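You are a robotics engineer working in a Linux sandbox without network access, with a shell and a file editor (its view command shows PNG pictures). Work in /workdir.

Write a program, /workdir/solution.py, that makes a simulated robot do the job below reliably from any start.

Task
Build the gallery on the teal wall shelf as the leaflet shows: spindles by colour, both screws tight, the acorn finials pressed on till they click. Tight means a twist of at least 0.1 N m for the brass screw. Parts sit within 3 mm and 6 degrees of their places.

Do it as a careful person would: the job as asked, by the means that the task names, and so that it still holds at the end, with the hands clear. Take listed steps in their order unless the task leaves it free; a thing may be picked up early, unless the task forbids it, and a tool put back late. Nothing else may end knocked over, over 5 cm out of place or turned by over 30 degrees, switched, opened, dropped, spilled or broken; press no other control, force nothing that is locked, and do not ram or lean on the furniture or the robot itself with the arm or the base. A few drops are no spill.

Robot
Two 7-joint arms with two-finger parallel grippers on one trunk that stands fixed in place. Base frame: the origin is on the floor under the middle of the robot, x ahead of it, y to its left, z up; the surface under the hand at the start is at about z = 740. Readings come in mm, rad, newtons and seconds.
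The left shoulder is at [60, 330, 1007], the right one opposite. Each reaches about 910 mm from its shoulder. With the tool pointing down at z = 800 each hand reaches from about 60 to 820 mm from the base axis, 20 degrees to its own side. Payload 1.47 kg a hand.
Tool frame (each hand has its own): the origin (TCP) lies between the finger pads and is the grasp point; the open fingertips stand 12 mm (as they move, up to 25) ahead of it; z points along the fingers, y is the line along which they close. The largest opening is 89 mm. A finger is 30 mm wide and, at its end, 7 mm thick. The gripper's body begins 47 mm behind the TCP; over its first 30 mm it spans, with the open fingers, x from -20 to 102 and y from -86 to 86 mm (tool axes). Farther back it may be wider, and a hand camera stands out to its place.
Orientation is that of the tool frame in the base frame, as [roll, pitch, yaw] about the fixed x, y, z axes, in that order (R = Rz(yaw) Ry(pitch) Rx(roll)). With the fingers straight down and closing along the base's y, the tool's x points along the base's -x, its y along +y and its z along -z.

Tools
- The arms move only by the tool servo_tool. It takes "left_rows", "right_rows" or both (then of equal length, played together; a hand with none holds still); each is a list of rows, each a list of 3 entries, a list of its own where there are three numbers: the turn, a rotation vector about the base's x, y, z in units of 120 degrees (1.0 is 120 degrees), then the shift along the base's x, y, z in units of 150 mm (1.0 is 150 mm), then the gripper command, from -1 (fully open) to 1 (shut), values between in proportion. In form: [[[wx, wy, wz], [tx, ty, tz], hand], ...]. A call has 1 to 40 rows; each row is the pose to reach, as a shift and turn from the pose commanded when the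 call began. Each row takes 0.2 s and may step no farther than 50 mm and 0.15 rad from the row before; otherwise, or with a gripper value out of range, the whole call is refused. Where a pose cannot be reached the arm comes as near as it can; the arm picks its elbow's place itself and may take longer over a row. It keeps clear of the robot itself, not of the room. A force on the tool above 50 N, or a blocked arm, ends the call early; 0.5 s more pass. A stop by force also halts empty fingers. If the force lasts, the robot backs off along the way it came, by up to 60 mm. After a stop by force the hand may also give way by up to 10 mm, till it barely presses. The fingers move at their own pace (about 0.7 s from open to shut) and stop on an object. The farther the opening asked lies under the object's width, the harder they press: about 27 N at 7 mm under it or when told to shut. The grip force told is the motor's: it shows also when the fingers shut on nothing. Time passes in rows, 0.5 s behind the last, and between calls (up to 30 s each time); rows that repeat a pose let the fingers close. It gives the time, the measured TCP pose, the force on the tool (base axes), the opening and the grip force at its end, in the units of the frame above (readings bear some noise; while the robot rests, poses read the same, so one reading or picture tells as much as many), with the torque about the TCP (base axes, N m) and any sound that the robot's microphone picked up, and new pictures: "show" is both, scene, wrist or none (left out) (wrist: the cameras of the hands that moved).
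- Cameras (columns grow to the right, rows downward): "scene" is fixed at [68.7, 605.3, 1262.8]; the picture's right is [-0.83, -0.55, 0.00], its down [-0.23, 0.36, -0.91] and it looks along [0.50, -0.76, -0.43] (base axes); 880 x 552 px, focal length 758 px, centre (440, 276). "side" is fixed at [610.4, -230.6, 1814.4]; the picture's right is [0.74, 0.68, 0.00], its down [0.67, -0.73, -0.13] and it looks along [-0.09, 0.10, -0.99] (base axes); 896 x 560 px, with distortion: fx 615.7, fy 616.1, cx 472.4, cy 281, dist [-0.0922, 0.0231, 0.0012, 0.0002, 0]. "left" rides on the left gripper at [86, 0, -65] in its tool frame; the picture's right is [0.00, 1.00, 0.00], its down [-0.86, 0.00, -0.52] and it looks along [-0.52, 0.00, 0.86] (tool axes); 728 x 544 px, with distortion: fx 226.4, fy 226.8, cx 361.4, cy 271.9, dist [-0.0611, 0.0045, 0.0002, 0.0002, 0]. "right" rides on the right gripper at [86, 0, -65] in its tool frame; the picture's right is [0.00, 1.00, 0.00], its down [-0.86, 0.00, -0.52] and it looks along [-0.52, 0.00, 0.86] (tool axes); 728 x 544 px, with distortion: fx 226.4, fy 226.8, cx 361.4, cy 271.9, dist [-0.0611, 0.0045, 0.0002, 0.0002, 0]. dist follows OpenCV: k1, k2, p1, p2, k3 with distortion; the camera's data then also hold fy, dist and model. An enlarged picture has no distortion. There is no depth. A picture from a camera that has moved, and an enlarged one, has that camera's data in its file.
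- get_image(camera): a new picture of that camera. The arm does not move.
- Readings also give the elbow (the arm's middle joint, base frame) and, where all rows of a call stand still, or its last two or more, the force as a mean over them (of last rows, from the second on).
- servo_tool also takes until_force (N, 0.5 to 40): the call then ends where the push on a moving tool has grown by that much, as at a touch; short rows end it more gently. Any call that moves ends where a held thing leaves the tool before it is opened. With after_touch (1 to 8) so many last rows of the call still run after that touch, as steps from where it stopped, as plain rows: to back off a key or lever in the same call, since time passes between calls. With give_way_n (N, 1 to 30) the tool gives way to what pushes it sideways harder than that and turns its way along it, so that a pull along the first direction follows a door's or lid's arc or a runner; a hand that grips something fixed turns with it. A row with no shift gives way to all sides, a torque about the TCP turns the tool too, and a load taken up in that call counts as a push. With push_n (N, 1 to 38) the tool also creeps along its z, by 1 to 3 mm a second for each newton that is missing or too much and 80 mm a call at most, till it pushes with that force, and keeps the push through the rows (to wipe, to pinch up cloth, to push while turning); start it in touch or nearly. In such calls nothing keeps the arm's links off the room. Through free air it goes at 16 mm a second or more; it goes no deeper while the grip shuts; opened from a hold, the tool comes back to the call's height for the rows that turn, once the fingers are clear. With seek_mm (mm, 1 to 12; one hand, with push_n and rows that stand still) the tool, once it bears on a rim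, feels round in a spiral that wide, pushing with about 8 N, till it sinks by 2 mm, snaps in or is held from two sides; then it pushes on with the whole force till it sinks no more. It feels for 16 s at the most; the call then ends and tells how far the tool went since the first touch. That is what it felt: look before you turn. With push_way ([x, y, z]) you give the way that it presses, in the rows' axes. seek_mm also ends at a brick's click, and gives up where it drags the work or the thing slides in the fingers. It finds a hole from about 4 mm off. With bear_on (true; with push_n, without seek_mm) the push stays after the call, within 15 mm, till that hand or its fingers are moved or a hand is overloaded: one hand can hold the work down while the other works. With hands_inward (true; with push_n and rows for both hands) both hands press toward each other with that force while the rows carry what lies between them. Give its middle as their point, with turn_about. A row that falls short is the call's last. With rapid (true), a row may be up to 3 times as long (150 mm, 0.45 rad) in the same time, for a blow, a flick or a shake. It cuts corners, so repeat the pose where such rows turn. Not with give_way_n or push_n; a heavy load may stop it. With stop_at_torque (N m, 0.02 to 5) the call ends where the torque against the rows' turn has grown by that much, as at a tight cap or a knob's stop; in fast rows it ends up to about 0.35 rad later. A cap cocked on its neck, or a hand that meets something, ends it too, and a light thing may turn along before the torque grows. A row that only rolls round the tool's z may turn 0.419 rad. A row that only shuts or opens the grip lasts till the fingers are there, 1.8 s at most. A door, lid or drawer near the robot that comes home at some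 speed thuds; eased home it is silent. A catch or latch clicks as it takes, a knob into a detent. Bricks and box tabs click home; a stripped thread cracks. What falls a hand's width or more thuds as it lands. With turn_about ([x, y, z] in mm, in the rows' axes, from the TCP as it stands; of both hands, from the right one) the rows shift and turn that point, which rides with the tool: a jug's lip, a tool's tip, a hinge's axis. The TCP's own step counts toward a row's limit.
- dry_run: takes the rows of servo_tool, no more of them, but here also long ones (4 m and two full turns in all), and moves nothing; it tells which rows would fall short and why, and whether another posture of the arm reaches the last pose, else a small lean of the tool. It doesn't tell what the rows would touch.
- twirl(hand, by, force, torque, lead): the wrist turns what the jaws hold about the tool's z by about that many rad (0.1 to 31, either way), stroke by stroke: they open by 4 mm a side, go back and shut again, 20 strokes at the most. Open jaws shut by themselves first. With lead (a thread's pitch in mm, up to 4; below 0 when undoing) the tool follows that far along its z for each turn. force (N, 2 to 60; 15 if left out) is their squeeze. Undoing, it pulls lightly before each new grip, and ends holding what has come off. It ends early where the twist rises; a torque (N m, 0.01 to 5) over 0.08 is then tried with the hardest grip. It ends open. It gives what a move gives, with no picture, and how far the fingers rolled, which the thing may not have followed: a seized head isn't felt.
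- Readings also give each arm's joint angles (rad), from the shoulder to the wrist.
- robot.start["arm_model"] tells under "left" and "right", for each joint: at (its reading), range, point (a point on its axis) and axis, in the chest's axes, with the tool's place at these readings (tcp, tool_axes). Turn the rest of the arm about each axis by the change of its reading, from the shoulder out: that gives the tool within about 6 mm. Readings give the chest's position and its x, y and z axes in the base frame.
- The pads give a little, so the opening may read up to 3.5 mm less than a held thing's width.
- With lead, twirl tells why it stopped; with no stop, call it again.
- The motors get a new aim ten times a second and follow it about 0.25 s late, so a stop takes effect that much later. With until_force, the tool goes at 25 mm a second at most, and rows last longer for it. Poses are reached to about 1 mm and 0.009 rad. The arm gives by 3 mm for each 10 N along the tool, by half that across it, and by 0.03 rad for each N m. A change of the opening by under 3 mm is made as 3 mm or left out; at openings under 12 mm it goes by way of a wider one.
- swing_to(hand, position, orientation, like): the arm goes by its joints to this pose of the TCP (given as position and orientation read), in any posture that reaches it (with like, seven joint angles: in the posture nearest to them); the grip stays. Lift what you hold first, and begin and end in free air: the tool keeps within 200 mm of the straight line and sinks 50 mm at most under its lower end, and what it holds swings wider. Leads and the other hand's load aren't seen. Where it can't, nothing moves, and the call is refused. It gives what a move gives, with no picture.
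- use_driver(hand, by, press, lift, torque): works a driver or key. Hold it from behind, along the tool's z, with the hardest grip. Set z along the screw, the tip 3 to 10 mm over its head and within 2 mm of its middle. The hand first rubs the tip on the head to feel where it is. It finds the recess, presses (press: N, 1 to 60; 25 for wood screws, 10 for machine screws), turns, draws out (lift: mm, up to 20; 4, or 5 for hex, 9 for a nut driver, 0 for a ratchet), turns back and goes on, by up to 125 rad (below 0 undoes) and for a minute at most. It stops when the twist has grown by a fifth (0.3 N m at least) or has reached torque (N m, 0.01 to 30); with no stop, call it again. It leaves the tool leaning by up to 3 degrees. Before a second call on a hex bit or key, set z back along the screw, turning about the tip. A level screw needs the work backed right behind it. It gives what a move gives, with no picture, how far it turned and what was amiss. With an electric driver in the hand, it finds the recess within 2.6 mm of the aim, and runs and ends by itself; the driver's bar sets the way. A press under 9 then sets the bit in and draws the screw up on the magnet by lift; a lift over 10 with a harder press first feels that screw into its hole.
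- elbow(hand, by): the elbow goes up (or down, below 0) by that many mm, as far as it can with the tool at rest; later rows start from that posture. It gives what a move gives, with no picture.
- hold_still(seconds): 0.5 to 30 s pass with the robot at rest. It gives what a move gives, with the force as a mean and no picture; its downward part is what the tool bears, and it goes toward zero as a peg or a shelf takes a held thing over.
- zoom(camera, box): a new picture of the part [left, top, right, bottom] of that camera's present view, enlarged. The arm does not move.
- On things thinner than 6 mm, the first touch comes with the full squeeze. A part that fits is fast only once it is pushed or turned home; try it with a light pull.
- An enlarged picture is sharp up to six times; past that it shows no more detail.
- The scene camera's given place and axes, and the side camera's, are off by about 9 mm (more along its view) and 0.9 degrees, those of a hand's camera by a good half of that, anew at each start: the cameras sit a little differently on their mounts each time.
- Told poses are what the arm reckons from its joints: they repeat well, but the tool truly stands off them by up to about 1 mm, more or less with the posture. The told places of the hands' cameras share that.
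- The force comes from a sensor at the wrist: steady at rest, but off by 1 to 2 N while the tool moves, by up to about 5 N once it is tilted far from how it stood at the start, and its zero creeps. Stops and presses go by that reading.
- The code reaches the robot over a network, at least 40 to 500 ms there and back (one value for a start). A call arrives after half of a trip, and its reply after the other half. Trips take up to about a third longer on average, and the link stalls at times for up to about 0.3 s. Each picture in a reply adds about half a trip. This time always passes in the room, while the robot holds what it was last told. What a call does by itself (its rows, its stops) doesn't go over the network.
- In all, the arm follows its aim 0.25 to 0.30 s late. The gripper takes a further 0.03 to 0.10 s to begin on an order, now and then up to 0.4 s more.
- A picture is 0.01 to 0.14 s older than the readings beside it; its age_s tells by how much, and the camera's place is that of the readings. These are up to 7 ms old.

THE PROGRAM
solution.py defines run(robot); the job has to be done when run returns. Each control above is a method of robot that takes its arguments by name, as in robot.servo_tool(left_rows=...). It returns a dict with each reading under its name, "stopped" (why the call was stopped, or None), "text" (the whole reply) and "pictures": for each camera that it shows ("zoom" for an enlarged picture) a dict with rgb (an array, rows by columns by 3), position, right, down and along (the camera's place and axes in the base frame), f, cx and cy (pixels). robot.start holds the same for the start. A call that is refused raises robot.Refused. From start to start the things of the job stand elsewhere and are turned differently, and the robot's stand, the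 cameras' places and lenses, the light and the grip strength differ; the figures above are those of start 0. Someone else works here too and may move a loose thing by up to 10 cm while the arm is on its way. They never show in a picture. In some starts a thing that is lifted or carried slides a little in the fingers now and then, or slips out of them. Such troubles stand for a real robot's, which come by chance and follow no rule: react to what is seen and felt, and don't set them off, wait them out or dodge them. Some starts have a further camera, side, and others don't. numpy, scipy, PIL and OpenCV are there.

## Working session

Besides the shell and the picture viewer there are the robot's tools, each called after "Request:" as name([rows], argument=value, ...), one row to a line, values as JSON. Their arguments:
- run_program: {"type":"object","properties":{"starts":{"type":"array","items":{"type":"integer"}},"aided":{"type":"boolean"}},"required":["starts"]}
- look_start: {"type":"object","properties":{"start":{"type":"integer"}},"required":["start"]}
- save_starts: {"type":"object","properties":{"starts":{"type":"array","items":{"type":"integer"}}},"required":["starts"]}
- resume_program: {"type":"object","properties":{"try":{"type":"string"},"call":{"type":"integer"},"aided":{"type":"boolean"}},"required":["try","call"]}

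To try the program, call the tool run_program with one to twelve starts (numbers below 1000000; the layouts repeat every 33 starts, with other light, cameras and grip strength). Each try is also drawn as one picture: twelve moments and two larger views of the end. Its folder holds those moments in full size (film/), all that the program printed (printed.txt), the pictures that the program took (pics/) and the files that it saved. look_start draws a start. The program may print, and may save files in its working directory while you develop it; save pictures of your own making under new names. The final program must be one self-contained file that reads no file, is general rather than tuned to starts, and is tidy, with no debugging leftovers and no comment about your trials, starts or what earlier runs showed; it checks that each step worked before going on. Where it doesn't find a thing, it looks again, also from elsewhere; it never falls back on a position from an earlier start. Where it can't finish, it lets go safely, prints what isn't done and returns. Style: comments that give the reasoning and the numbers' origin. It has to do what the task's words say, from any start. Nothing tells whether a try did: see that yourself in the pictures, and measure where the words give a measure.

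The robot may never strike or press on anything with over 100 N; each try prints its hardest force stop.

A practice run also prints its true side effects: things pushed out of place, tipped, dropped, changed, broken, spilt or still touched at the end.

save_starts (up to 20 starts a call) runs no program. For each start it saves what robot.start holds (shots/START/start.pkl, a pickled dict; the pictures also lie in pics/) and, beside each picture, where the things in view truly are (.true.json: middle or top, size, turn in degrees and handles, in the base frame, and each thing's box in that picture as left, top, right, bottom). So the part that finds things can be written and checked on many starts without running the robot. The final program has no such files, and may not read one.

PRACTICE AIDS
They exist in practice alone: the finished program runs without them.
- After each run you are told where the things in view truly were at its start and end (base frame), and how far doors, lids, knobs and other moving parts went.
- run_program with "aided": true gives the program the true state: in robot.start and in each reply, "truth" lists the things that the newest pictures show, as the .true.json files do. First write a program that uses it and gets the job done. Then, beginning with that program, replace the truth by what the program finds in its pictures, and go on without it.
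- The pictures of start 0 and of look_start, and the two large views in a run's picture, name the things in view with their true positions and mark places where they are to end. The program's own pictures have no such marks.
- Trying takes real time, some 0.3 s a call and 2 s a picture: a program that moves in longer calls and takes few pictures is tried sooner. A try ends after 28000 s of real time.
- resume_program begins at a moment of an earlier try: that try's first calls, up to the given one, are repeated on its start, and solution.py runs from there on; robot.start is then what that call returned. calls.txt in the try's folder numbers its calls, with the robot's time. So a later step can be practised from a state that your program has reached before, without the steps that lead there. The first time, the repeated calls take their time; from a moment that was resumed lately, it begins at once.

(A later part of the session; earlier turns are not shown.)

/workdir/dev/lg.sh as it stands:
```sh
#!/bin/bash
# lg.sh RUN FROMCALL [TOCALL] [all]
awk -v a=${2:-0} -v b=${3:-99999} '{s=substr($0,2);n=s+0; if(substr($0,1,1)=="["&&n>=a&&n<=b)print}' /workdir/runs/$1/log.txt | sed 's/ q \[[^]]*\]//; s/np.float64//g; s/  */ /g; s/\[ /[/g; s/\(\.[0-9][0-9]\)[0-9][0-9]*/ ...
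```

Request:
run_program(starts=[1,12,14,15,16,17,18,19,0,7,10,11], aided=true)

```text
start 1: the program ran to its end; ended at 977 s after 299 calls; force stops 0; side effects: none; picture: runs/024_start1/film.png
truly, at the start (base frame, mm): china ferrule middle [575.0, -248.0, 756.0], turned 139.0 degrees; blue spindle middle [615.0, 317.0, 796.0], turned -90.0 degrees; china ferrule middle [847.0, -62.0, 756.0], turned -176.0 degrees; orange spindle middle [685.0, 347.0, 796.0], turned -90.0 degrees; china ferrule middle [596.0, -304.0, 756.0], turned -143.0 degrees; yellow spindle middle [615.0, 372.0, 796.0], turned -90.0 degrees; china ferrule middle [539.0, -44.0, 756.0], turned 21.0 degrees; orange spindle middle [615.0, 262.0, 796.0], turned -90.0 degrees; china ferrule middle [711.0, -374.0, 756.0], turned 144.0 degrees; blue spindle middle [685.0, 292.0, 796.0], turned -90.0 degrees; oak gallery rail middle [595.0, 22.0, 757.0], turned -90.0 degrees; square post middle [633.0, 92.0, 791.0], turned -108.0 degrees; square post middle [728.0, 354.0, 791.0], turned 164.0 degrees; brass screw middle [647.0, -207.0, 753.0], turned 43.0 degrees; acorn finial middle [659.0, -360.0, 759.0], turned -113.0 degrees; brass screw middle [666.0, -250.0, 753.0], turned -61.0 degrees
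truly, at the end (base frame, mm): china ferrule middle [709.0, -22.0, 773.0], turned -69.0 degrees; blue spindle middle [615.0, 317.0, 796.0], turned -90.0 degrees; china ferrule middle [847.0, -62.0, 756.0], turned -176.0 degrees; orange spindle middle [685.0, 347.0, 796.0], turned -90.0 degrees; china ferrule middle [709.0, -66.0, 773.0], turned 21.0 degrees; yellow spindle middle [615.0, 372.0, 796.0], turned -90.0 degrees; china ferrule middle [708.0, 66.0, 773.0], turned 111.0 degrees; orange spindle middle [615.0, 262.0, 796.0], turned -90.0 degrees; china ferrule middle [708.0, 22.0, 773.0], turned -171.0 degrees; blue spindle middle [685.0, 292.0, 796.0], turned -90.0 degrees; oak gallery rail middle [595.0, 22.0, 757.0], turned -90.0 degrees; square post middle [708.0, 157.0, 796.0], turned 179.0 degrees; square post middle [709.0, -113.0, 796.0], turned 90.0 degrees; brass screw middle [647.0, -207.0, 753.0], turned 43.0 degrees; acorn finial middle [659.0, -360.0, 759.0], turned -113.0 degrees; brass screw middle [666.0, -250.0, 753.0], turned -61.0 degrees
Setback: no screwdriver is found that can be gripped
Setback: no screwdriver is found that can be gripped
Setback: no screwdriver is found that can be gripped
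Setback: no screwdriver is found that can be gripped
Setback: no screwdriver is found that can be gripped
Setback: no screwdriver is found that can be gripped
Setback: no screwdriver is found that can be gripped
Setback: no screwdriver is found that can be gripped
Setback: no screwdriver is found that can be gripped
Setback: no screwdriver is found that can be gripped
Not done: put in the ferrules; put in the spindles; check the spindles; put on the rail; put in the screws; run the screws down; tighten the screws with the screwdriver; put on the finials; press the finials till they click.

start 12: the program ran to its end; ended at 2425 s after 1225 calls; force stops 0; side effects: none; picture: runs/024_start12/film.png
truly, at the start (base frame, mm): china ferrule middle [814.0, -60.0, 747.0], turned -118.0 degrees; blue spindle middle [565.0, 267.0, 796.0], turned -90.0 degrees; china ferrule middle [482.0, -324.0, 756.0], turned 167.0 degrees; orange spindle middle [635.0, 297.0, 796.0], turned -90.0 degrees; china ferrule middle [711.0, -246.0, 756.0], turned -148.0 degrees; yellow spindle middle [565.0, 322.0, 796.0], turned -90.0 degrees; china ferrule middle [637.0, -459.0, 747.0], turned 167.0 degrees; orange spindle middle [565.0, 212.0, 796.0], turned -90.0 degrees; china ferrule middle [470.0, -435.0, 752.0], turned 49.0 degrees; blue spindle middle [635.0, 242.0, 796.0], turned -90.0 degrees; oak gallery rail middle [547.0, -62.0, 757.0], turned -65.0 degrees; square post middle [495.0, 333.0, 791.0], turned -60.0 degrees; square post middle [773.0, 291.0, 791.0], turned 41.0 degrees; brass screw middle [616.0, -247.0, 753.0], turned 86.0 degrees; acorn finial middle [639.0, -359.0, 759.0], turned -177.0 degrees; brass screw middle [670.0, -298.0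, 762.0], turned -90.0 degrees
truly, at the end (base frame, mm): china ferrule middle [660.0, 61.0, 773.0], turned -90.0 degrees; blue spindle middle [660.0, 61.0, 800.0], turned 65.0 degrees; china ferrule middle [659.0, -70.0, 773.0], turned 108.0 degrees; orange spindle middle [659.0, -71.0, 800.0], turned -159.0 degrees; china ferrule middle [659.0, -115.0, 773.0], turned -75.0 degrees; yellow spindle middle [659.0, -27.0, 800.0], turned 118.0 degrees; china ferrule middle [660.0, -26.0, 773.0], turned -9.0 degrees; orange spindle middle [659.0, 17.0, 800.0], turned 39.0 degrees; china ferrule middle [660.0, 17.0, 773.0], turned 176.0 degrees; blue spindle middle [659.0, -115.0, 800.0], turned -152.0 degrees; oak gallery rail middle [659.0, -27.0, 847.0], turned -90.0 degrees; square post middle [660.0, 108.0, 796.0], turned -93.0 degrees; square post middle [659.0, -162.0, 796.0], turned -3.0 degrees; brass screw middle [660.0, 108.0, 845.0], turned 162.0 degrees; acorn finial middle [658.0, -162.0, 870.0], turned 135.0 degrees; brass screw middle [659.0, -162.0, 845.0], turned -96.0 degrees
Setback: the fingers met something at the ferrule
Setback: the screwdriver does not get a screw tight
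Setback: a screw's head is not down on the rail
Setback: no grip on the screwdriver has room
The gallery is built.

start 14: the program ran to its end; ended at 1762 s after 1002 calls; force stops 0; side effects: none; picture: runs/024_start14/film.png
truly, at the start (base frame, mm): china ferrule middle [434.0, -418.0, 756.0], turned 138.0 degrees; blue spindle middle [515.0, 217.0, 796.0], turned -90.0 degrees; china ferrule middle [514.0, -389.0, 756.0], turned -10.0 degrees; orange spindle middle [585.0, 247.0, 796.0], turned -90.0 degrees; china ferrule middle [430.0, -150.0, 756.0], turned -123.0 degrees; yellow spindle middle [515.0, 272.0, 796.0], turned -90.0 degrees; china ferrule middle [462.0, -516.0, 747.0], turned 132.0 degrees; orange spindle middle [515.0, 162.0, 796.0], turned -90.0 degrees; china ferrule middle [421.0, -281.0, 756.0], turned 65.0 degrees; blue spindle middle [585.0, 192.0, 796.0], turned -90.0 degrees; oak gallery rail middle [491.0, -37.0, 757.0], turned 95.0 degrees; square post middle [619.0, 310.0, 791.0], turned 140.0 degrees; square post middle [765.0, -125.0, 782.0], turned 156.0 degrees; brass screw middle [546.0, -313.0, 753.0], turned -118.0 degrees; acorn finial middle [543.0, -449.0, 759.0], turned -173.0 degrees; brass screw middle [651.0, -385.0, 753.0], turned 18.0 degrees
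truly, at the end (base frame, mm): china ferrule middle [609.0, 10.0, 773.0], turned 5.0 degrees; blue spindle middle [609.0, 10.0, 800.0], turned -138.0 degrees; china ferrule middle [608.0, -78.0, 773.0], turned 80.0 degrees; orange spindle middle [609.0, -34.0, 800.0], turned -140.0 degrees; china ferrule middle [608.0, -122.0, 773.0], turned -18.0 degrees; yellow spindle middle [609.0, -78.0, 800.0], turned 42.0 degrees; china ferrule middle [609.0, -35.0, 773.0], turned -91.0 degrees; orange spindle middle [608.0, -122.0, 800.0], turned -101.0 degrees; china ferrule middle [608.0, -166.0, 773.0], turned -101.0 degrees; blue spindle middle [608.0, -166.0, 800.0], turned -150.0 degrees; oak gallery rail middle [609.0, -79.0, 847.0], turned 89.0 degrees; square post middle [609.0, 57.0, 796.0], turned 176.0 degrees; square post middle [607.0, -213.0, 796.0], turned -93.0 degrees; brass screw middle [607.0, -213.0, 845.0], turned -131.0 degrees; acorn finial middle [607.0, -214.0, 870.0], turned 164.0 degrees; brass screw middle [609.0, 57.0, 845.0], turned 122.0 degrees
Setback: a screw's head is not down on the rail
Setback: a screw's head is not down on the rail
The gallery is built.

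start 15: the program ran to its end; ended at 1785 s after 966 calls; force stops 0; side effects: none; picture: runs/024_start15/film.png
truly, at the start (base frame, mm): china ferrule middle [429.0, -250.0, 756.0], turned -169.0 degrees; blue spindle middle [515.0, 267.0, 796.0], turned -90.0 degrees; china ferrule middle [640.0, -456.0, 747.0], turned 51.0 degrees; orange spindle middle [585.0, 297.0, 796.0], turned -90.0 degrees; china ferrule middle [580.0, -462.0, 747.0], turned 9.0 degrees; yellow spindle middle [515.0, 322.0, 796.0], turned -90.0 degrees; china ferrule middle [566.0, -218.0, 756.0], turned 93.0 degrees; orange spindle middle [515.0, 212.0, 796.0], turned -90.0 degrees; china ferrule middle [474.0, -319.0, 756.0], turned -81.0 degrees; blue spindle middle [585.0, 242.0, 796.0], turned -90.0 degrees; oak gallery rail middle [489.0, 16.0, 757.0], turned -103.0 degrees; square post middle [802.0, 214.0, 751.0], turned -142.0 degrees; square post middle [721.0, 265.0, 791.0], turned -62.0 degrees; brass screw middle [541.0, -286.0, 753.0], turned -116.0 degrees; acorn finial middle [587.0, -406.0, 759.0], turned 88.0 degrees; brass screw middle [656.0, -304.0, 753.0], turned 19.0 degrees
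truly, at the end (base frame, mm): china ferrule middle [607.0, -28.0, 773.0], turned 131.0 degrees; blue spindle middle [608.0, 60.0, 800.0], turned 143.0 degrees; china ferrule middle [608.0, 60.0, 773.0], turned -129.0 degrees; orange spindle middle [607.0, -72.0, 800.0], turned -130.0 degrees; china ferrule middle [606.0, -117.0, 773.0], turned 10.0 degrees; yellow spindle middle [607.0, -28.0, 800.0], turned 180.0 degrees; china ferrule middle [607.0, 16.0, 773.0], turned -26.0 degrees; orange spindle middle [608.0, 16.0, 800.0], turned -169.0 degrees; china ferrule middle [606.0, -72.0, 773.0], turned 53.0 degrees; blue spindle middle [606.0, -116.0, 800.0], turned -116.0 degrees; oak gallery rail middle [607.0, -29.0, 847.0], turned -90.0 degrees; square post middle [606.0, -163.0, 796.0], turned -94.0 degrees; square post middle [609.0, 107.0, 796.0], turned -93.0 degrees; brass screw middle [606.0, -163.0, 845.0], turned 94.0 degrees; acorn finial middle [606.0, -164.0, 870.0], turned -160.0 degrees; brass screw middle [609.0, 107.0, 845.0], turned 66.0 degrees
Setback: the ferrule is not under the fingers
Setback: the ferrule is not where it was
Setback: the shelf is not seen
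The gallery is built.

start 16: the program ran to its end; ended at 1654 s after 1002 calls; force stops 0; side effects: none; picture: runs/024_start16/film.png
truly, at the start (base frame, mm): china ferrule middle [537.0, -260.0, 756.0], turned 60.0 degrees; blue spindle middle [515.0, 167.0, 796.0], turned -90.0 degrees; china ferrule middle [439.0, -217.0, 756.0], turned -71.0 degrees; orange spindle middle [585.0, 197.0, 796.0], turned -90.0 degrees; china ferrule middle [616.0, -567.0, 747.0], turned 144.0 degrees; yellow spindle middle [515.0, 222.0, 796.0], turned -90.0 degrees; china ferrule middle [583.0, -346.0, 756.0], turned 57.0 degrees; orange spindle middle [515.0, 112.0, 796.0], turned -90.0 degrees; china ferrule middle [540.0, -120.0, 756.0], turned 176.0 degrees; blue spindle middle [585.0, 142.0, 796.0], turned -90.0 degrees; oak gallery rail middle [495.0, -128.0, 757.0], turned -90.0 degrees; square post middle [404.0, 62.0, 782.0], turned 4.0 degrees; square post middle [625.0, 185.0, 791.0], turned 65.0 degrees; brass screw middle [669.0, -352.0, 753.0], turned -29.0 degrees; acorn finial middle [563.0, -452.0, 759.0], turned 110.0 degrees; brass screw middle [679.0, -400.0, 753.0], turned 79.0 degrees
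truly, at the end (base frame, mm): china ferrule middle [609.0, -127.0, 773.0], turned -36.0 degrees; blue spindle middle [610.0, -39.0, 800.0], turned 64.0 degrees; china ferrule middle [610.0, -83.0, 773.0], turned 131.0 degrees; orange spindle middle [610.0, -84.0, 800.0], turned 14.0 degrees; china ferrule middle [610.0, -39.0, 773.0], turned -25.0 degrees; yellow spindle middle [609.0, -127.0, 800.0], turned -146.0 degrees; china ferrule middle [609.0, -215.0, 773.0], turned 132.0 degrees; orange spindle middle [609.0, -171.0, 800.0], turned -34.0 degrees; china ferrule middle [609.0, -171.0, 773.0], turned -155.0 degrees; blue spindle middle [609.0, -215.0, 800.0], turned 153.0 degrees; oak gallery rail middle [609.0, -127.0, 847.0], turned -90.0 degrees; square post middle [609.0, -262.0, 796.0], turned -3.0 degrees; square post middle [610.0, 8.0, 796.0], turned 86.0 degrees; brass screw middle [610.0, 8.0, 845.0], turned 95.0 degrees; acorn finial middle [610.0, 8.0, 870.0], turned 74.0 degrees; brass screw middle [609.0, -262.0, 845.0], turned -148.0 degrees
The gallery is built.

start 17: the program ran to its end; ended at 2399 s after 1380 calls; force stops 0; side effects: none; picture: runs/024_start17/film.png
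truly, at the start (base frame, mm): china ferrule middle [730.0, 8.0, 756.0], turned -166.0 degrees; blue spindle middle [515.0, 317.0, 796.0], turned -90.0 degrees; china ferrule middle [403.0, -153.0, 747.0], turned -99.0 degrees; orange spindle middle [585.0, 347.0, 796.0], turned -90.0 degrees; china ferrule middle [421.0, -359.0, 756.0], turned -155.0 degrees; yellow spindle middle [515.0, 372.0, 796.0], turned -90.0 degrees; china ferrule middle [731.0, -119.0, 756.0], turned -64.0 degrees; orange spindle middle [515.0, 262.0, 796.0], turned -90.0 degrees; china ferrule middle [654.0, -269.0, 756.0], turned 173.0 degrees; blue spindle middle [585.0, 292.0, 796.0], turned -90.0 degrees; oak gallery rail middle [482.0, 16.0, 757.0], turned -91.0 degrees; square post middle [433.0, 143.0, 791.0], turned 70.0 degrees; square post middle [553.0, 415.0, 791.0], turned 130.0 degrees; brass screw middle [668.0, -228.0, 753.0], turned 72.0 degrees; acorn finial middle [549.0, -411.0, 750.0], turned 146.0 degrees; brass screw middle [546.0, -294.0, 753.0], turned 3.0 degrees
truly, at the end (base frame, mm): china ferrule middle [606.0, 111.0, 773.0], turned 97.0 degrees; blue spindle middle [606.0, 112.0, 800.0], turned -178.0 degrees; china ferrule middle [604.0, 68.0, 773.0], turned -10.0 degrees; orange spindle middle [604.0, 68.0, 800.0], turned 90.0 degrees; china ferrule middle [601.0, -20.0, 773.0], turned -88.0 degrees; yellow spindle middle [603.0, 24.0, 800.0], turned 47.0 degrees; china ferrule middle [600.0, -63.0, 773.0], turned 41.0 degrees; orange spindle middle [601.0, -20.0, 800.0], turned -113.0 degrees; china ferrule middle [603.0, 23.0, 773.0], turned -69.0 degrees; blue spindle middle [600.0, -63.0, 800.0], turned 66.0 degrees; oak gallery rail middle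 [603.0, 24.0, 847.0], turned -92.0 degrees; square post middle [598.0, -111.0, 796.0], turned 85.0 degrees; square post middle [607.0, 159.0, 796.0], turned 175.0 degrees; brass screw middle [607.0, 159.0, 845.0], turned 115.0 degrees; acorn finial middle [607.0, 159.0, 870.0], turned 78.0 degrees; brass screw middle [598.0, -111.0, 845.0], turned 103.0 degrees
Setback: a screw's head is not down on the rail
Setback: a screw's head is not down on the rail
Setback: a screw's head is not down on the rail
Setback: a screw's head is not down on the rail
Setback: a part has slipped out of the right hand
Setback: a screw's head is not down on the rail
Setback: a screw's head is not down on the rail
Setback: a screw's head is not down on the rail
Setback: a screw's head is not down on the rail
Setback: a screw's head is not down on the rail
Setback: a screw's head is not down on the rail
The gallery is built.

start 18: the program ran to its end; ended at 825 s after 449 calls; force stops 0; side effects: none; picture: runs/024_start18/film.png
truly, at the start (base frame, mm): china ferrule middle [629.0, -344.0, 756.0], turned 151.0 degrees; blue spindle middle [615.0, 167.0, 796.0], turned -90.0 degrees; china ferrule middle [535.0, -205.0, 756.0], turned 89.0 degrees; orange spindle middle [685.0, 197.0, 796.0], turned -90.0 degrees; china ferrule middle [529.0, -152.0, 756.0], turned 101.0 degrees; yellow spindle middle [615.0, 222.0, 796.0], turned -90.0 degrees; china ferrule middle [655.0, -480.0, 756.0], turned 26.0 degrees; orange spindle middle [615.0, 112.0, 796.0], turned -90.0 degrees; china ferrule middle [638.0, -407.0, 756.0], turned -93.0 degrees; blue spindle middle [685.0, 142.0, 796.0], turned -90.0 degrees; oak gallery rail middle [618.0, -145.0, 757.0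], turned 88.0 degrees; square post middle [580.0, 170.0, 791.0], turned -5.0 degrees; square post middle [790.0, 68.0, 791.0], turned -155.0 degrees; brass screw middle [755.0, -374.0, 753.0], turned -109.0 degrees; acorn finial middle [696.0, -565.0, 750.0], turned 111.0 degrees; brass screw middle [755.0, -417.0, 753.0], turned 8.0 degrees
truly, at the end (base frame, mm): china ferrule middle [707.0, -172.0, 773.0], turned -16.0 degrees; blue spindle middle [708.0, -216.0, 800.0], turned 164.0 degrees; china ferrule middle [707.0, -129.0, 773.0], turned 74.0 degrees; orange spindle middle [708.0, -84.0, 800.0], turned -111.0 degrees; china ferrule middle [708.0, -216.0, 773.0], turned 22.0 degrees; yellow spindle middle [615.0, 222.0, 796.0], turned -90.0 degrees; china ferrule middle [707.0, -40.0, 773.0], turned 132.0 degrees; orange spindle middle [707.0, -172.0, 800.0], turned -76.0 degrees; china ferrule middle [708.0, -84.0, 773.0], turned 55.0 degrees; blue spindle middle [708.0, -40.0, 800.0], turned -152.0 degrees; oak gallery rail middle [618.0, -145.0, 757.0], turned 88.0 degrees; square post middle [708.0, 7.0, 796.0], turned 0.0 degrees; square post middle [707.0, -262.0, 796.0], turned -180.0 degrees; brass screw middle [757.0, -374.0, 753.0], turned -47.0 degrees; acorn finial middle [696.0, -565.0, 750.0], turned 111.0 degrees; brass screw middle [755.0, -418.0, 753.0], turned -54.0 degrees
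Setback: the right hand cannot get there
Setback: the right hand cannot get there
Setback: the right hand cannot get there
Setback: the right hand cannot get there
Setback: the right hand cannot get there
Setback: the right hand cannot get there
Setback: the right hand cannot get there
Setback: the right hand cannot get there
Setback: the right hand cannot get there
Setback: the right hand cannot get there
Not done: put in the spindles; check the spindles; put on the rail; put in the screws; run the screws down; tighten the screws with the screwdriver; put on the finials; press the finials till they click.

start 19: the program ran to its end; ended at 1636 s after 926 calls; force stops 0; side effects: none; picture: runs/024_start19/film.png
truly, at the start (base frame, mm): china ferrule middle [464.0, -276.0, 756.0], turned 14.0 degrees; blue spindle middle [465.0, 267.0, 796.0], turned -90.0 degrees; china ferrule middle [433.0, -176.0, 756.0], turned 29.0 degrees; orange spindle middle [535.0, 297.0, 796.0], turned -90.0 degrees; china ferrule middle [518.0, -266.0, 756.0], turned 86.0 degrees; yellow spindle middle [465.0, 322.0, 796.0], turned -90.0 degrees; china ferrule middle [486.0, -114.0, 756.0], turned 8.0 degrees; orange spindle middle [465.0, 212.0, 796.0], turned -90.0 degrees; china ferrule middle [573.0, -436.0, 752.0], turned -154.0 degrees; blue spindle middle [535.0, 242.0, 796.0], turned -90.0 degrees; oak gallery rail middle [421.0, 61.0, 757.0], turned 91.0 degrees; square post middle [456.0, 399.0, 782.0], turned 161.0 degrees; square post middle [634.0, 384.0, 782.0], turned 151.0 degrees; brass screw middle [632.0, -218.0, 753.0], turned -19.0 degrees; acorn finial middle [477.0, -320.0, 759.0], turned -134.0 degrees; brass screw middle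 [570.0, -298.0, 762.0], turned -90.0 degrees
truly, at the end (base frame, mm): china ferrule middle [559.0, -116.0, 773.0], turned -136.0 degrees; blue spindle middle [559.0, -115.0, 800.0], turned 44.0 degrees; china ferrule middle [559.0, -70.0, 773.0], turned -148.0 degrees; orange spindle middle [559.0, 17.0, 800.0], turned -144.0 degrees; china ferrule middle [559.0, 17.0, 773.0], turned -22.0 degrees; yellow spindle middle [559.0, -27.0, 800.0], turned -29.0 degrees; china ferrule middle [559.0, -27.0, 773.0], turned 8.0 degrees; orange spindle middle [559.0, -71.0, 800.0], turned -20.0 degrees; china ferrule middle [559.0, 61.0, 773.0], turned 16.0 degrees; blue spindle middle [560.0, 61.0, 800.0], turned -118.0 degrees; oak gallery rail middle [559.0, -28.0, 847.0], turned 90.0 degrees; square post middle [559.0, -162.0, 796.0], turned 177.0 degrees; square post middle [559.0, 108.0, 796.0], turned 87.0 degrees; brass screw middle [559.0, 108.0, 845.0], turned 158.0 degrees; acorn finial middle [559.0, -163.0, 870.0], turned -151.0 degrees; brass screw middle [559.0, -162.0, 845.0], turned 171.0 degrees
The gallery is built.

start 0: the program ran to its end; ended at 1529 s after 922 calls; force stops 0; side effects: none; picture: runs/024_start0/film.png
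truly, at the start (base frame, mm): china ferrule middle [351.0, -122.0, 747.0], turned 119.0 degrees; blue spindle middle [465.0, 167.0, 796.0], turned -90.0 degrees; china ferrule middle [458.0, -439.0, 756.0], turned -36.0 degrees; orange spindle middle [535.0, 197.0, 796.0], turned -90.0 degrees; china ferrule middle [513.0, -405.0, 756.0], turned -167.0 degrees; yellow spindle middle [465.0, 222.0, 796.0], turned -90.0 degrees; china ferrule middle [380.0, -465.0, 756.0], turned 88.0 degrees; orange spindle middle [465.0, 112.0, 796.0], turned -90.0 degrees; china ferrule middle [360.0, -224.0, 752.0], turned -40.0 degrees; blue spindle middle [535.0, 142.0, 796.0], turned -90.0 degrees; oak gallery rail middle [440.0, -183.0, 757.0], turned 78.0 degrees; square post middle [539.0, 256.0, 791.0], turned -53.0 degrees; square post middle [688.0, 76.0, 791.0], turned 80.0 degrees; brass screw middle [609.0, -340.0, 753.0], turned -83.0 degrees; acorn finial middle [532.0, -553.0, 750.0], turned -176.0 degrees; brass screw middle [518.0, -449.0, 753.0], turned -68.0 degrees
truly, at the end (base frame, mm): china ferrule middle [558.0, -85.0, 773.0], turned -143.0 degrees; blue spindle middle [558.0, -217.0, 800.0], turned -40.0 degrees; china ferrule middle [558.0, -130.0, 773.0], turned 29.0 degrees; orange spindle middle [558.0, -85.0, 800.0], turned -149.0 degrees; china ferrule middle [558.0, -173.0, 773.0], turned -54.0 degrees; yellow spindle middle [558.0, -129.0, 800.0], turned -111.0 degrees; china ferrule middle [558.0, -217.0, 773.0], turned -127.0 degrees; orange spindle middle [558.0, -173.0, 800.0], turned 24.0 degrees; china ferrule middle [558.0, -41.0, 773.0], turned -141.0 degrees; blue spindle middle [558.0, -41.0, 800.0], turned -179.0 degrees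; oak gallery rail middle [558.0, -129.0, 847.0], turned 90.0 degrees; square post middle [558.0, 6.0, 796.0], turned 176.0 degrees; square post middle [558.0, -264.0, 796.0], turned -93.0 degrees; brass screw middle [558.0, 6.0, 845.0], turned 104.0 degrees; acorn finial middle [558.0, 6.0, 870.0], turned 10.0 degrees; brass screw middle [558.0, -264.0, 845.0], turned -155.0 degrees
The gallery is built.

start 7: the program ran to its end; ended at 623 s after 355 calls; force stops 0; side effects: none; picture: runs/024_start7/film.png
truly, at the start (base frame, mm): china ferrule middle [482.0, -503.0, 756.0], turned -170.0 degrees; blue spindle middle [565.0, 167.0, 796.0], turned -90.0 degrees; china ferrule middle [524.0, -302.0, 756.0], turned -138.0 degrees; orange spindle middle [635.0, 197.0, 796.0], turned -90.0 degrees; china ferrule middle [670.0, -563.0, 747.0], turned 108.0 degrees; yellow spindle middle [565.0, 222.0, 796.0], turned -90.0 degrees; china ferrule middle [795.0, -204.0, 756.0], turned -53.0 degrees; orange spindle middle [565.0, 112.0, 796.0], turned -90.0 degrees; china ferrule middle [500.0, -420.0, 756.0], turned 141.0 degrees; blue spindle middle [635.0, 142.0, 796.0], turned -90.0 degrees; oak gallery rail middle [561.0, -96.0, 757.0], turned -104.0 degrees; square post middle [500.0, 133.0, 791.0], turned 44.0 degrees; square post middle [718.0, 297.0, 782.0], turned 45.0 degrees; brass screw middle [728.0, -352.0, 753.0], turned -85.0 degrees; acorn finial middle [640.0, -479.0, 759.0], turned 170.0 degrees; brass screw middle [722.0, -424.0, 753.0], turned -37.0 degrees
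truly, at the end (base frame, mm): china ferrule middle [658.0, -172.0, 773.0], turned -48.0 degrees; blue spindle middle [565.0, 167.0, 796.0], turned -90.0 degrees; china ferrule middle [658.0, -216.0, 773.0], turned -52.0 degrees; orange spindle middle [635.0, 197.0, 796.0], turned -90.0 degrees; china ferrule middle [658.0, -84.0, 773.0], turned -105.0 degrees; yellow spindle middle [565.0, 222.0, 796.0], turned -90.0 degrees; china ferrule middle [795.0, -204.0, 756.0], turned -53.0 degrees; orange spindle middle [565.0, 112.0, 796.0], turned -90.0 degrees; china ferrule middle [658.0, -127.0, 773.0], turned -114.0 degrees; blue spindle middle [635.0, 142.0, 796.0], turned -90.0 degrees; oak gallery rail middle [561.0, -96.0, 757.0], turned -104.0 degrees; square post middle [658.0, -262.0, 796.0], turned 180.0 degrees; square post middle [657.0, 7.0, 796.0], turned -90.0 degrees; brass screw middle [728.0, -352.0, 753.0], turned -85.0 degrees; acorn finial middle [640.0, -479.0, 759.0], turned 170.0 degrees; brass screw middle [722.0, -424.0, 753.0], turned -37.0 degrees
Setback: the ferrule is not under the fingers
Setback: the ferrule is not under the fingers
Setback: the ferrule is not under the fingers
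Setback: the ferrule is not under the fingers
Setback: the ferrule is not under the fingers
Setback: the ferrule is not under the fingers
Setback: the ferrule is not under the fingers
Setback: the ferrule is not under the fingers
Setback: the ferrule is not under the fingers
Setback: the ferrule is not under the fingers
Not done: put in the ferrules; put in the spindles; check the spindles; put on the rail; put in the screws; run the screws down; tighten the screws with the screwdriver; put on the finials; press the finials till they click.

start 10: the program ran to its end; ended at 2644 s after 1466 calls; force stops 2, the hardest at 55 N; side effects: none; picture: runs/024_start10/film.png
truly, at the start (base frame, mm): china ferrule middle [479.0, -416.0, 756.0], turned -128.0 degrees; blue spindle middle [565.0, 217.0, 796.0], turned -90.0 degrees; china ferrule middle [586.0, -74.0, 756.0], turned 48.0 degrees; orange spindle middle [635.0, 247.0, 796.0], turned -90.0 degrees; china ferrule middle [568.0, -512.0, 747.0], turned 141.0 degrees; yellow spindle middle [565.0, 272.0, 796.0], turned -90.0 degrees; china ferrule middle [643.0, -508.0, 747.0], turned 128.0 degrees; orange spindle middle [565.0, 162.0, 796.0], turned -90.0 degrees; china ferrule middle [498.0, -485.0, 752.0], turned 123.0 degrees; blue spindle middle [635.0, 192.0, 796.0], turned -90.0 degrees; oak gallery rail middle [545.0, -78.0, 757.0], turned -90.0 degrees; square post middle [675.0, 353.0, 782.0], turned -33.0 degrees; square post middle [633.0, 139.0, 791.0], turned -121.0 degrees; brass screw middle [592.0, -250.0, 753.0], turned 168.0 degrees; acorn finial middle [660.0, -384.0, 759.0], turned -131.0 degrees; brass screw middle [608.0, -293.0, 753.0], turned -31.0 degrees
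truly, at the end (base frame, mm): china ferrule middle [586.0, -184.0, 773.0], turned 6.0 degrees; blue spindle middle [631.0, -14.0, 800.0], turned 156.0 degrees; china ferrule middle [609.0, -99.0, 773.0], turned -86.0 degrees; orange spindle middle [597.0, -142.0, 800.0], turned -129.0 degrees; china ferrule middle [597.0, -142.0, 773.0], turned 3.0 degrees; yellow spindle middle [609.0, -99.0, 800.0], turned -175.0 degrees; china ferrule middle [619.0, -57.0, 773.0], turned -98.0 degrees; orange spindle middle [620.0, -56.0, 800.0], turned 139.0 degrees; china ferrule middle [630.0, -14.0, 773.0], turned -97.0 degrees; blue spindle middle [586.0, -184.0, 800.0], turned 139.0 degrees; oak gallery rail middle [621.0, -99.0, 857.0], turned 78.0 degrees; square post middle [591.0, -232.0, 812.0], turned -15.0 degrees; square post middle [646.0, 33.0, 801.0], turned 75.0 degrees; brass screw middle [649.0, 34.0, 850.0], turned 123.0 degrees; acorn finial middle [655.0, -398.0, 759.0], turned 23.0 degrees; brass screw middle [594.0, -230.0, 861.0], turned 98.0 degrees
Setback: no screwdriver is found that can be gripped
Setback: a screw's head is not down on the rail
Setback: the right arm was stopped: stopped (right hand): the force on the tool passed its limit at 50 N (the readings are from after the stop); the commanded pose is now the measured one
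Setback: a screw's head is not down on the rail
Setback: a screw's head is not down on the rail
Setback: a screw's head is not down on the rail
Setback: a screw's head is not down on the rail
Setback: a screw's head is not down on the rail
Setback: a screw's head is not down on the rail
Setback: a screw's head is not down on the rail
Setback: a part has slipped out of the right hand
Setback: the place of a finial is not seen
Setback: the place of a finial is not seen
Setback: the place of a finial is not seen
Setback: the place of a finial is not seen
Setback: the place of a finial is not seen
Setback: the place of a finial is not seen
Setback: the place of a finial is not seen
Setback: the place of a finial is not seen
Setback: the place of a finial is not seen
Not done: tighten the screws with the screwdriver; put on the finials; press the finials till they click.

start 11: the program ran to its end; ended at 1909 s after 973 calls; force stops 0; side effects: none; picture: runs/024_start11/film.png
truly, at the start (base frame, mm): china ferrule middle [766.0, -223.0, 747.0], turned 54.0 degrees; blue spindle middle [515.0, 167.0, 796.0], turned -90.0 degrees; china ferrule middle [582.0, -377.0, 756.0], turned -108.0 degrees; orange spindle middle [585.0, 197.0, 796.0], turned -90.0 degrees; china ferrule middle [536.0, -488.0, 756.0], turned -152.0 degrees; yellow spindle middle [515.0, 222.0, 796.0], turned -90.0 degrees; china ferrule middle [401.0, -376.0, 747.0], turned -19.0 degrees; orange spindle middle [515.0, 112.0, 796.0], turned -90.0 degrees; china ferrule middle [410.0, -436.0, 750.0], turned -97.0 degrees; blue spindle middle [585.0, 142.0, 796.0], turned -90.0 degrees; oak gallery rail middle [477.0, -167.0, 757.0], turned 116.0 degrees; square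 post middle [530.0, 267.0, 791.0], turned 174.0 degrees; square post middle [761.0, 70.0, 782.0], turned -15.0 degrees; brass screw middle [568.0, -341.0, 753.0], turned -95.0 degrees; acorn finial middle [531.0, -398.0, 759.0], turned -147.0 degrees; brass screw middle [664.0, -383.0, 753.0], turned -33.0 degrees
truly, at the end (base frame, mm): china ferrule middle [608.0, -217.0, 773.0], turned 144.0 degrees; blue spindle middle [608.0, -216.0, 800.0], turned 111.0 degrees; china ferrule middle [609.0, -128.0, 773.0], turned 144.0 degrees; orange spindle middle [609.0, -84.0, 800.0], turned -51.0 degrees; china ferrule middle [609.0, -172.0, 773.0], turned 132.0 degrees; yellow spindle middle [609.0, -128.0, 800.0], turned 61.0 degrees; china ferrule middle [609.0, -84.0, 773.0], turned 76.0 degrees; orange spindle middle [609.0, -172.0, 800.0], turned -43.0 degrees; china ferrule middle [610.0, -40.0, 773.0], turned -91.0 degrees; blue spindle middle [609.0, -40.0, 800.0], turned -7.0 degrees; oak gallery rail middle [609.0, -128.0, 847.0], turned 90.0 degrees; square post middle [610.0, 7.0, 796.0], turned -94.0 degrees; square post middle [608.0, -263.0, 796.0], turned 87.0 degrees; brass screw middle [608.0, -263.0, 845.0], turned -130.0 degrees; acorn finial middle [608.0, -263.0, 870.0], turned 164.0 degrees; brass screw middle [610.0, 7.0, 845.0], turned 97.0 degrees
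Setback: the shelf is not seen
The gallery is built.
```

```bash
cd /workdir; for s in 12 14 15 16 17 19 0 10 11; do echo "== $s"; grep -E "head|driver|swing |CROSS|TWIST|tip at|TROUBLE|TOW|towed|ferrule 0" runs/024_start$s/log.txt | grep -v swing_to | sed 's/np.float64//g; s/  */ /g; s/\(\.[0-9][0-9]\)[0-9][0-9]*/\1/g' | grep -E "head |TWIST|TROUBLE|TOW|towed" | cut -c1-120 | head -40; done
```

```text
== 12
[249 517.5] TOW [814.13 -60.02 747.38] [40. 0. 0.]
[277 585.2] towed [39.9 0.7 -0.4] None
[301 647.9] TROUBLE the fingers met something at the ferrule 
[844 1690.1] head 0.98 [ 1.07 -0.23 -0. ]
[849 1696.9] head 0.97 [ 1.3 -0.41 -0. ]
[861 1718.0] TWIST 0.09 [('sq', 796, -3), ('br', 845, -75)]
[866 1730.5] head 0.91 [ 1.87 0.4 -0. ]
[878 1752.1] TWIST 0.09 [('sq', 796, -3), ('br', 845, -75)]
[882 1757.5] head 0.80 [ 1.7 -0.12 -0. ]
[894 1779.2] TWIST 0.03 [('sq', 796, -3), ('br', 845, -75)]
[898 1785.5] head 0.77 [ 1.51 0.08 -0. ]
[910 1806.8] TWIST 0.01 [('sq', 796, -3), ('br', 845, -75)]
[915 1814.7] head 0.77 [ 1.22 0.37 -0. ]
[927 1836.4] TWIST 0.01 [('sq', 796, -3), ('br', 845, -75)]
[932 1845.0] head 0.75 [ 1.31 0.54 -0. ]
[944 1867.4] TWIST 0.08 [('sq', 796, -3), ('br', 845, -75)]
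[949 1876.4] head 0.71 [ 2.93 0.05 -0. ]
[961 1898.3] TWIST 0.00 [('sq', 796, -3), ('br', 845, -75)]
[967 1914.5] TROUBLE the screwdriver does not get a screw tight 
[987 1950.1] head 0.95 [ 0.91 0.13 -0. ]
[993 1963.2] head 0.92 [ 1.42 1.12 -0. ]
[1005 1985.8] TWIST 0.32 [('sq', 796, -3), ('br', 845, -97)]
[1010 1997.9] head 0.87 [ 2.71 0.36 -0. ]
[1018 2011.2] head 0.77 [ 3.28 0.8 -0. ]
[1030 2032.9] TWIST -0.02 [('sq', 796, -94), ('br', 845, 168)]
[1036 2042.2] head 0.68 [ 2.67 1.27 -0. ]
[1048 2063.7] TWIST -0.01 [('sq', 796, -94), ('br', 845, 168)]
[1055 2079.6] head 0.75 [ 3.33 0.91 -0. ]
[1067 2101.8] TWIST -0.05 [('sq', 796, -93), ('br', 845, 168)]
[1072 2110.5] head 0.60 [ 2.17 1.7 -0. ]
[1084 2132.1] TWIST 0.02 [('sq', 796, -93), ('br', 845, 168)]
[1089 2141.7] head 0.54 [1.58 0.49 0. ]
[1095 2160.0] TROUBLE a screw's head is not down on the rail 
[1102 2168.3] TROUBLE no grip on the screwdriver has room 
[1139 2246.1] head 0.92 [ 2.48 0.6 -0. ]
[1144 2252.2] head 0.88 [ 2.43 0.71 -0. ]
[1156 2273.6] TWIST 0.22 [('sq', 796, -94), ('br', 845, 161)]
== 14
[789 1381.0] head 0.98 [ 1.91 -0.01 -0. ]
[794 1386.8] head 0.97 [ 1.63 0.12 -0. ]
[806 1406.7] TWIST 0.23 [('sq', 796, -94), ('br', 845, -132)]
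[810 1412.1] head 0.95 [ 3.5 0.36 -0. ]
[818 1423.4] head 0.72 [2.9 0.3 0. ]
[830 1442.8] TWIST 0.01 [('sq', 796, 176), ('br', 845, 139)]
[836 1452.6] head 0.55 [2.69 1.9 0. ]
[842 1468.9] TROUBLE a screw's head is not down on the rail 
[859 1499.0] head 0.59 [ 2.56 1.83 -0. ]
[866 1517.7] TROUBLE a screw's head is not down on the rail 
[881 1546.0] head 0.90 [ 3.59 0.86 -0. ]
[890 1561.2] head 0.93 [ 3.3 0.39 -0. ]
[902 1581.2] TWIST 0.24 [('sq', 797, 176), ('br', 845, 121)]
== 15
[186 367.7] TROUBLE the ferrule is not under the fingers 
[222 442.0] TROUBLE the ferrule is not where it was 
[490 913.5] TROUBLE the shelf is not seen 
[854 1579.2] head 0.97 [ 0.78 0.02 -0. ]
[861 1592.4] head 0.92 [ 0.72 -0.11 -0. ]
[873 1613.0] TWIST 0.25 [('sq', 796, -94), ('br', 845, 94)]
[877 1619.2] head 0.87 [ 0.68 -0.22 -0.01]
[885 1629.5] head 0.92 [ 0.9 -0.42 -0.01]
[897 1650.4] TWIST 0.26 [('sq', 796, -93), ('br', 845, 66)]
== 16
[822 1364.5] head 0.96 [ 0.11 0.93 -0. ]
[828 1374.4] head 0.96 [ 1.5 0.03 -0. ]
[840 1393.1] TWIST 0.23 [('sq', 796, -3), ('br', 845, -148)]
[845 1401.9] head 0.91 [ 1.3 0.62 -0. ]
[853 1415.5] head 0.76 [ 0.96 1. -0. ]
[865 1434.6] TWIST 0.03 [('sq', 796, 86), ('br', 845, 123)]
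[869 1439.5] head 0.62 [ 0.71 1.06 -0. ]
[881 1457.6] TWIST -0.03 [('sq', 796, 86), ('br', 845, 123)]
[887 1466.3] head 0.71 [1.18 1.19 0. ]
[899 1484.8] TWIST -0.04 [('sq', 796, 86), ('br', 845, 123)]
[903 1489.5] head 0.64 [2.93 0.55 0. ]
[915 1508.0] TWIST -0.06 [('sq', 796, 86), ('br', 845, 123)]
[922 1520.5] head 0.60 [ 0.74 0.98 -0. ]
[934 1540.3] TWIST 0.21 [('sq', 796, 86), ('br', 845, 95)]
== 17
[807 1407.7] head 0.92 [ 1.81 0.82 -0. ]
[812 1412.1] head 0.90 [ 1.79 0.9 -0. ]
[824 1429.7] TWIST -0.06 [('sq', 796, 87), ('br', 845, 112)]
[827 1433.2] head 0.80 [ 1.46 1.31 -0. ]
[839 1451.5] TWIST 0.01 [('sq', 796, 87), ('br', 845, 112)]
[842 1454.4] head 0.75 [ 1.43 1.39 -0. ]
[854 1472.8] TWIST 0.03 [('sq', 796, 87), ('br', 845, 112)]
[860 1483.6] head 0.68 [1.83 1.14 0. ]
[872 1502.2] TWIST -0.00 [('sq', 796, 87), ('br', 845, 112)]
[879 1513.7] head 0.71 [ 1.72 1.32 -0. ]
[891 1532.0] TWIST -0.01 [('sq', 796, 87), ('br', 845, 112)]
[896 1538.0] head 0.65 [1.03 2.4 0. ]
[908 1556.5] TWIST -0.03 [('sq', 796, 87), ('br', 845, 112)]
[912 1561.3] head 0.54 [ 2.6 1.39 -0. ]
[919 1578.3] TROUBLE a screw's head is not down on the rail 
[934 1608.4] head 0.89 [ 1.3 1.5 -0. ]
[939 1613.1] head 0.82 [ 1.25 1.79 -0. ]
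[951 1631.0] TWIST -0.01 [('sq', 796, 87), ('br', 845, 112)]
[954 1634.8] head 0.70 [ 0.99 1.63 -0. ]
[966 1653.1] TWIST 0.0 [('sq', 796, 87), ('br', 845, 112)]
[970 1657.3] head 0.72 [ 1.19 1.76 -0. ]
[982 1675.6] TWIST 0.0 [('sq', 796, 87), ('br', 845, 112)]
[988 1682.4] head 0.76 [ 1.54 2.04 -0. ]
[1000 1700.7] TWIST 0.01 [('sq', 796, 87), ('br', 845, 112)]
[1004 1705.9] head 0.57 [ 1.36 2.45 -0. ]
[1011 1722.3] TROUBLE a screw's head is not down on the rail 
[1026 1753.0] head 0.90 [ 0.61 2.07 -0. ]
[1032 1760.3] head 0.94 [ 1.69 2.13 -0. ]
[1044 1778.1] TWIST 0.18 [('sq', 796, 87), ('br', 845, 105)]
[1049 1785.3] head 0.84 [ 3.31 1.81 -0. ]
[1057 1797.6] head 0.48 [2.97 2.12 0. ]
[1064 1812.7] TROUBLE a screw's head is not down on the rail 
[1079 1842.1] head 0.63 [2.9 2.13 0. ]
[1084 1846.3] head 0.57 [3.13 2. 0. ]
[1090 1860.2] TROUBLE a screw's head is not down on the rail 
[1108 1891.5] TROUBLE a part has slipped out of the right hand 
[1126 1933.4] head 0.65 [2.72 1.9 0. ]
[1131 1937.8] head 0.64 [3.01 1.82 0. ]
[1143 1955.6] TWIST -0.01 [('sq', 796, 177), ('br', 845, 148)]
[1146 1958.6] head 0.50 [3. 1.77 0. ]
== 19
[802 1421.8] head 0.95 [ 2.12 0.74 -0. ]
[807 1426.9] head 0.96 [ 2.06 0.67 -0. ]
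[819 1446.4] TWIST 0.22 [('sq', 796, 176), ('br', 845, 171)]
[823 1452.4] head 0.85 [ 3.43 0.89 -0. ]
[831 1462.2] head 0.90 [ 3.41 0.68 -0. ]
[843 1481.7] TWIST 0.21 [('sq', 797, 86), ('br', 845, 157)]
== 0
[812 1355.8] head 0.96 [ 0.84 -0.18 -0. ]
[817 1361.4] head 0.97 [ 1.05 -0.06 -0. ]
[829 1380.5] TWIST 0.25 [('sq', 796, -93), ('br', 845, -155)]
[835 1392.0] head 0.91 [ 0.12 0.12 -0. ]
[840 1397.1] head 0.90 [-0.19 -0.37 -0. ]
[852 1415.7] TWIST 0.28 [('sq', 797, 176), ('br', 845, 103)]
== 10
[803 1368.3] TROUBLE no screwdriver is found that can be gripped 
[820 1398.9] head 0.94 [ 2.87 -0.02 -0. ]
[828 1410.5] head 0.91 [ 2.2 -0.2 -0. ]
[840 1428.5] TWIST -0.07 [('sq', 796, -3), ('br', 845, 105)]
[846 1436.6] head 0.87 [ 2.96 -0.28 -0. ]
[858 1454.8] TWIST 0.0 [('sq', 796, -3), ('br', 845, 105)]
[861 1458.9] head 0.82 [ 2.93 -0.02 -0. ]
[873 1477.2] TWIST 0.03 [('sq', 796, -3), ('br', 845, 105)]
[879 1487.0] head 0.85 [ 2.05 -0.31 -0. ]
[891 1505.3] TWIST 0.03 [('sq', 796, -3), ('br', 845, 105)]
[896 1512.8] head 0.83 [ 2.69 0.73 -0. ]
[908 1531.8] TWIST 0.01 [('sq', 796, -3), ('br', 845, 88)]
[913 1539.2] head 0.71 [ 2.78 -0.34 -0. ]
[925 1558.0] TWIST -0.00 [('sq', 796, -3), ('br', 845, 88)]
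[930 1565.6] head 0.54 [ 1.8 -0.66 -0. ]
[936 1582.4] TROUBLE a screw's head is not down on the rail 
[950 1605.7] head 0.94 [ 1.74 0.39 -0. ]
[956 1617.1] head 0.89 [ 2.46 0.59 -0. ]
[968 1634.9] TWIST -0.01 [('sq', 796, -3), ('br', 845, 88)]
[971 1638.1] head 0.88 [ 2.6 0.51 -0. ]
[983 1656.1] TWIST 0.01 [('sq', 796, -3), ('br', 845, 88)]
[986 1659.5] head 0.92 [ 2.87 0.13 -0. ]
[998 1677.5] TWIST -0.00 [('sq', 796, -3), ('br', 845, 88)]
[1003 1687.2] head 0.91 [ 1.46 0.78 -0. ]
[1015 1705.4] TWIST -0.03 [('sq', 810, -3), ('br', 859, 94)]
[1024 1723.6] TROUBLE the right arm was stopped: stopped (right hand): the force on the tool passed its limit at 50 N (t
[1037 1748.2] head 0.11 [-3.13 -2.13 -0. ]
[1043 1764.3] TROUBLE a screw's head is not down on the rail 
[1057 1789.7] head 0.13 [-2.98 -1.56 -0. ]
[1063 1807.3] TROUBLE a screw's head is not down on the rail 
[1077 1831.8] head 0.11 [-1.78 2.55 -0. ]
[1083 1847.7] TROUBLE a screw's head is not down on the rail 
[1097 1872.2] head 0.12 [-2.47 1.42 -0. ]
[1103 1889.5] TROUBLE a screw's head is not down on the rail 
[1117 1914.2] head 0.11 [-3.21 -1.95 -0. ]
[1125 1932.1] TROUBLE a screw's head is not down on the rail 
[1141 1963.9] head 0.09 [-3.04 -1.92 -0. ]
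[1147 1981.7] TROUBLE a screw's head is not down on the rail 
[1161 2006.2] head 0.13 [ 3.25 1.26 -0. ]
[1167 2022.3] TROUBLE a screw's head is not down on the rail 
== 11
[524 1072.9] TROUBLE the shelf is not seen 
[863 1707.2] head 0.94 [ 1.6 -0.15 -0. ]
[868 1712.5] head 0.93 [ 1.88 0.31 -0. ]
[880 1733.1] TWIST 0.16 [('sq', 796, 87), ('br', 845, -130)]
[884 1740.0] head 0.85 [ 3.4 0.59 -0. ]
[889 1745.9] head 0.86 [ 3.26 0.68 -0. ]
[901 1767.4] TWIST 0.28 [('sq', 796, -94), ('br', 845, 96)]
```

```bash
cd /workdir; W=200 dev/lg.sh 024_start17 785 860 | grep -v "^$" | head -90
```

```text
789 stroke 14 0.00 [('sq', 796, 176), ('br', 845, 147)]
792 seat [0.91 185.2 ] [3.6 0.73 -0.34] [0.85 -2.97 -6.26]
792 SEATED? screw 0.99 [0.27 -0.25 -0.84] [1.53 0.77 -0. ]
792 CHECKPOINT 792 15 cpu 291
796 inspect screwdriver [723.11 -263.12 761.28] [-0.01 -1. 0.06] [1. 465.94 1. ] moved [-0.53 -0.01 -0.1 ]
796 plan right Hold 1.8 [722.75 -317.58 775.53] yaw -90 tilt -12 45 -> [606.04 -113.38 856.15] yaw 90 tilt 75
800 approach [723.45 -263.61 761.06] [-0.01 -1. 0.06] 0.88 1.07
801 r sv 6 {'until_force': 4} p [723. -318.1 775.5] yaw -90 tilt -12 w 45.2 0.1 F [0.1 0.1 -0.3] T [-0.02 0. 0.01] 
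802 picked [-149.6 -0.03 53.57] [0.96 0. -0.26] [-0.8 -0.1 1.6]
803 swing 1.8 108 40 [-0.07 0.64 0.03 1.4 1.15 1.74 -2.13]
803 REFUSED swing_to swing_to was refused: it found no way there; nothing moved
807 head 0.92 [1.81 0.82 -0. ]
807 driver 0.24 [-149.69 0.16 53.21] [0.01 0.01 0. 0.06 0.21 0.23 0.24 0.11 0.11 0.09 0.04]
809 CROSS 20.91 [('sq', 796, 87), ('br', 845, 112)]
809 swing 1.7 114 40 [-0.15 0.76 0.17 1.23 1.03 1.8 -2.08]
812 head 0.90 [1.79 0.9 -0. ]
812 driver 0.17 [-148.28 1.44 58.36] [0.01 0.04 0.04 0.05 0.16 0.17 0.16 0.17 0.16 0.16 0.08]
814 CROSS 15.88 [('sq', 796, 87), ('br', 845, 112)]
816 r sv 8 {'until_force': 4} p [612.7 -123.5 1017.6] yaw 114 tilt 73 w 33.1 28.1 F [0.2 0.1 -0.3] T [0.09 0.03 0.03] STOP5 force 
816 tip at [0.44 -0.24 -0.48]
818 r sv 14 {'stop_at_torque': 0.5} p [605.3 -124.4 1014. ] yaw 74 tilt 73 w 33.1 27.6 F [1.4 -1.1 -0.4] T [-0.02 -0.31 -0.02] 
818 swung None [1.99 -0.79 -4.05]
819 twist [-0.04 -0.27 -0.02] [1.2 -1.2 -0.9]
820 swung None [1.01 -0.42 -4. ]
821 twist [0.06 -0.23 0.04] [1.5 -0.7 -1.1]
824 TWIST -0.06 [('sq', 796, 87), ('br', 845, 112)]
824 swing 1.6 109 40 [-0.18 0.66 0.2 1.37 1.04 1.69 -2.08]
827 head 0.80 [1.46 1.31 -0. ]
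827 driver 0.12 [-148.33 0.06 58.25] [0.01 0.02 0.04 0.12 0.12 0.12 0.09 0.12 0.03 0.03 -0.01]
829 CROSS 18.96 [('sq', 796, 87), ('br', 845, 112)]
831 r sv 8 {'until_force': 4} p [611.3 -123.5 1013.6] yaw 108 tilt 73 w 33.1 28.1 F [0.5 0.1 -0.1] T [0.11 -0.03 0.01] STOP7 force 
831 tip at [0.15 -0.16 -4.46]
833 r sv 14 {'stop_at_torque': 0.5} p [604.5 -123.8 1013.6] yaw 68 tilt 73 w 33.1 28.2 F [1.2 -0.4 4. ] T [0.09 -0.3 -0.01] 
833 swung None [3.17 -0.05 -4.35]
834 twist [0.08 -0.28 0.01] [1.2 -0.6 3.9]
835 swung None [2.54 0.3 -4.49]
836 twist [0.2 -0.24 0. ] [1.2 0.1 4.2]
839 TWIST 0.01 [('sq', 796, 87), ('br', 845, 112)]
839 swing 1.6 82 40 [0.48 0.32 -0.56 1.93 1.51 1.42 -2.18]
842 head 0.75 [1.43 1.39 -0. ]
842 driver 0.10 [-148.45 0.06 57.87] [0.02 0.03 0.02 0.04 0.1 0.1 0.08 0.05 0.01 0. -0.01]
844 CROSS 22.81 [('sq', 796, 87), ('br', 845, 112)]
846 r sv 8 {'until_force': 4} p [605.6 -123.7 1013.6] yaw 81 tilt 73 w 33.1 28.3 F [0.1 -0.1 -0.6] T [0.17 -0.09 -0.01] STOP7 force 
846 tip at [0.54 -0.33 -4.45]
848 r sv 14 {'stop_at_torque': 0.5} p [600.2 -121.2 1013.4] yaw 41 tilt 73 w 33.1 27.9 F [1. -2.1 3.4] T [-0.14 -0.32 0.02] 
848 swung None [3.16 -2.01 -4.57]
849 twist [-0.14 -0.3 0.02] [0.8 -2. 3.6]
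850 swung None [2.6 -0.95 -4.56]
851 twist [-0.09 -0.26 -0.01] [0.7 -1.4 3.8]
854 TWIST 0.03 [('sq', 796, 87), ('br', 845, 112)]
854 swing 2.1 326 40 [0.58 0.24 0.2 1.99 -1.49 1.27 2.18]
856 REFUSED swing_to swing_to was refused: it found no way there; nothing moved
860 head 0.68 [1.83 1.14 0. ]
860 driver 0.14 [-148.84 0.42 56.56] [0.02 0.02 0.03 0.14 0.14 0.12 0.1 0.04 0.02 0. -0.02]
```

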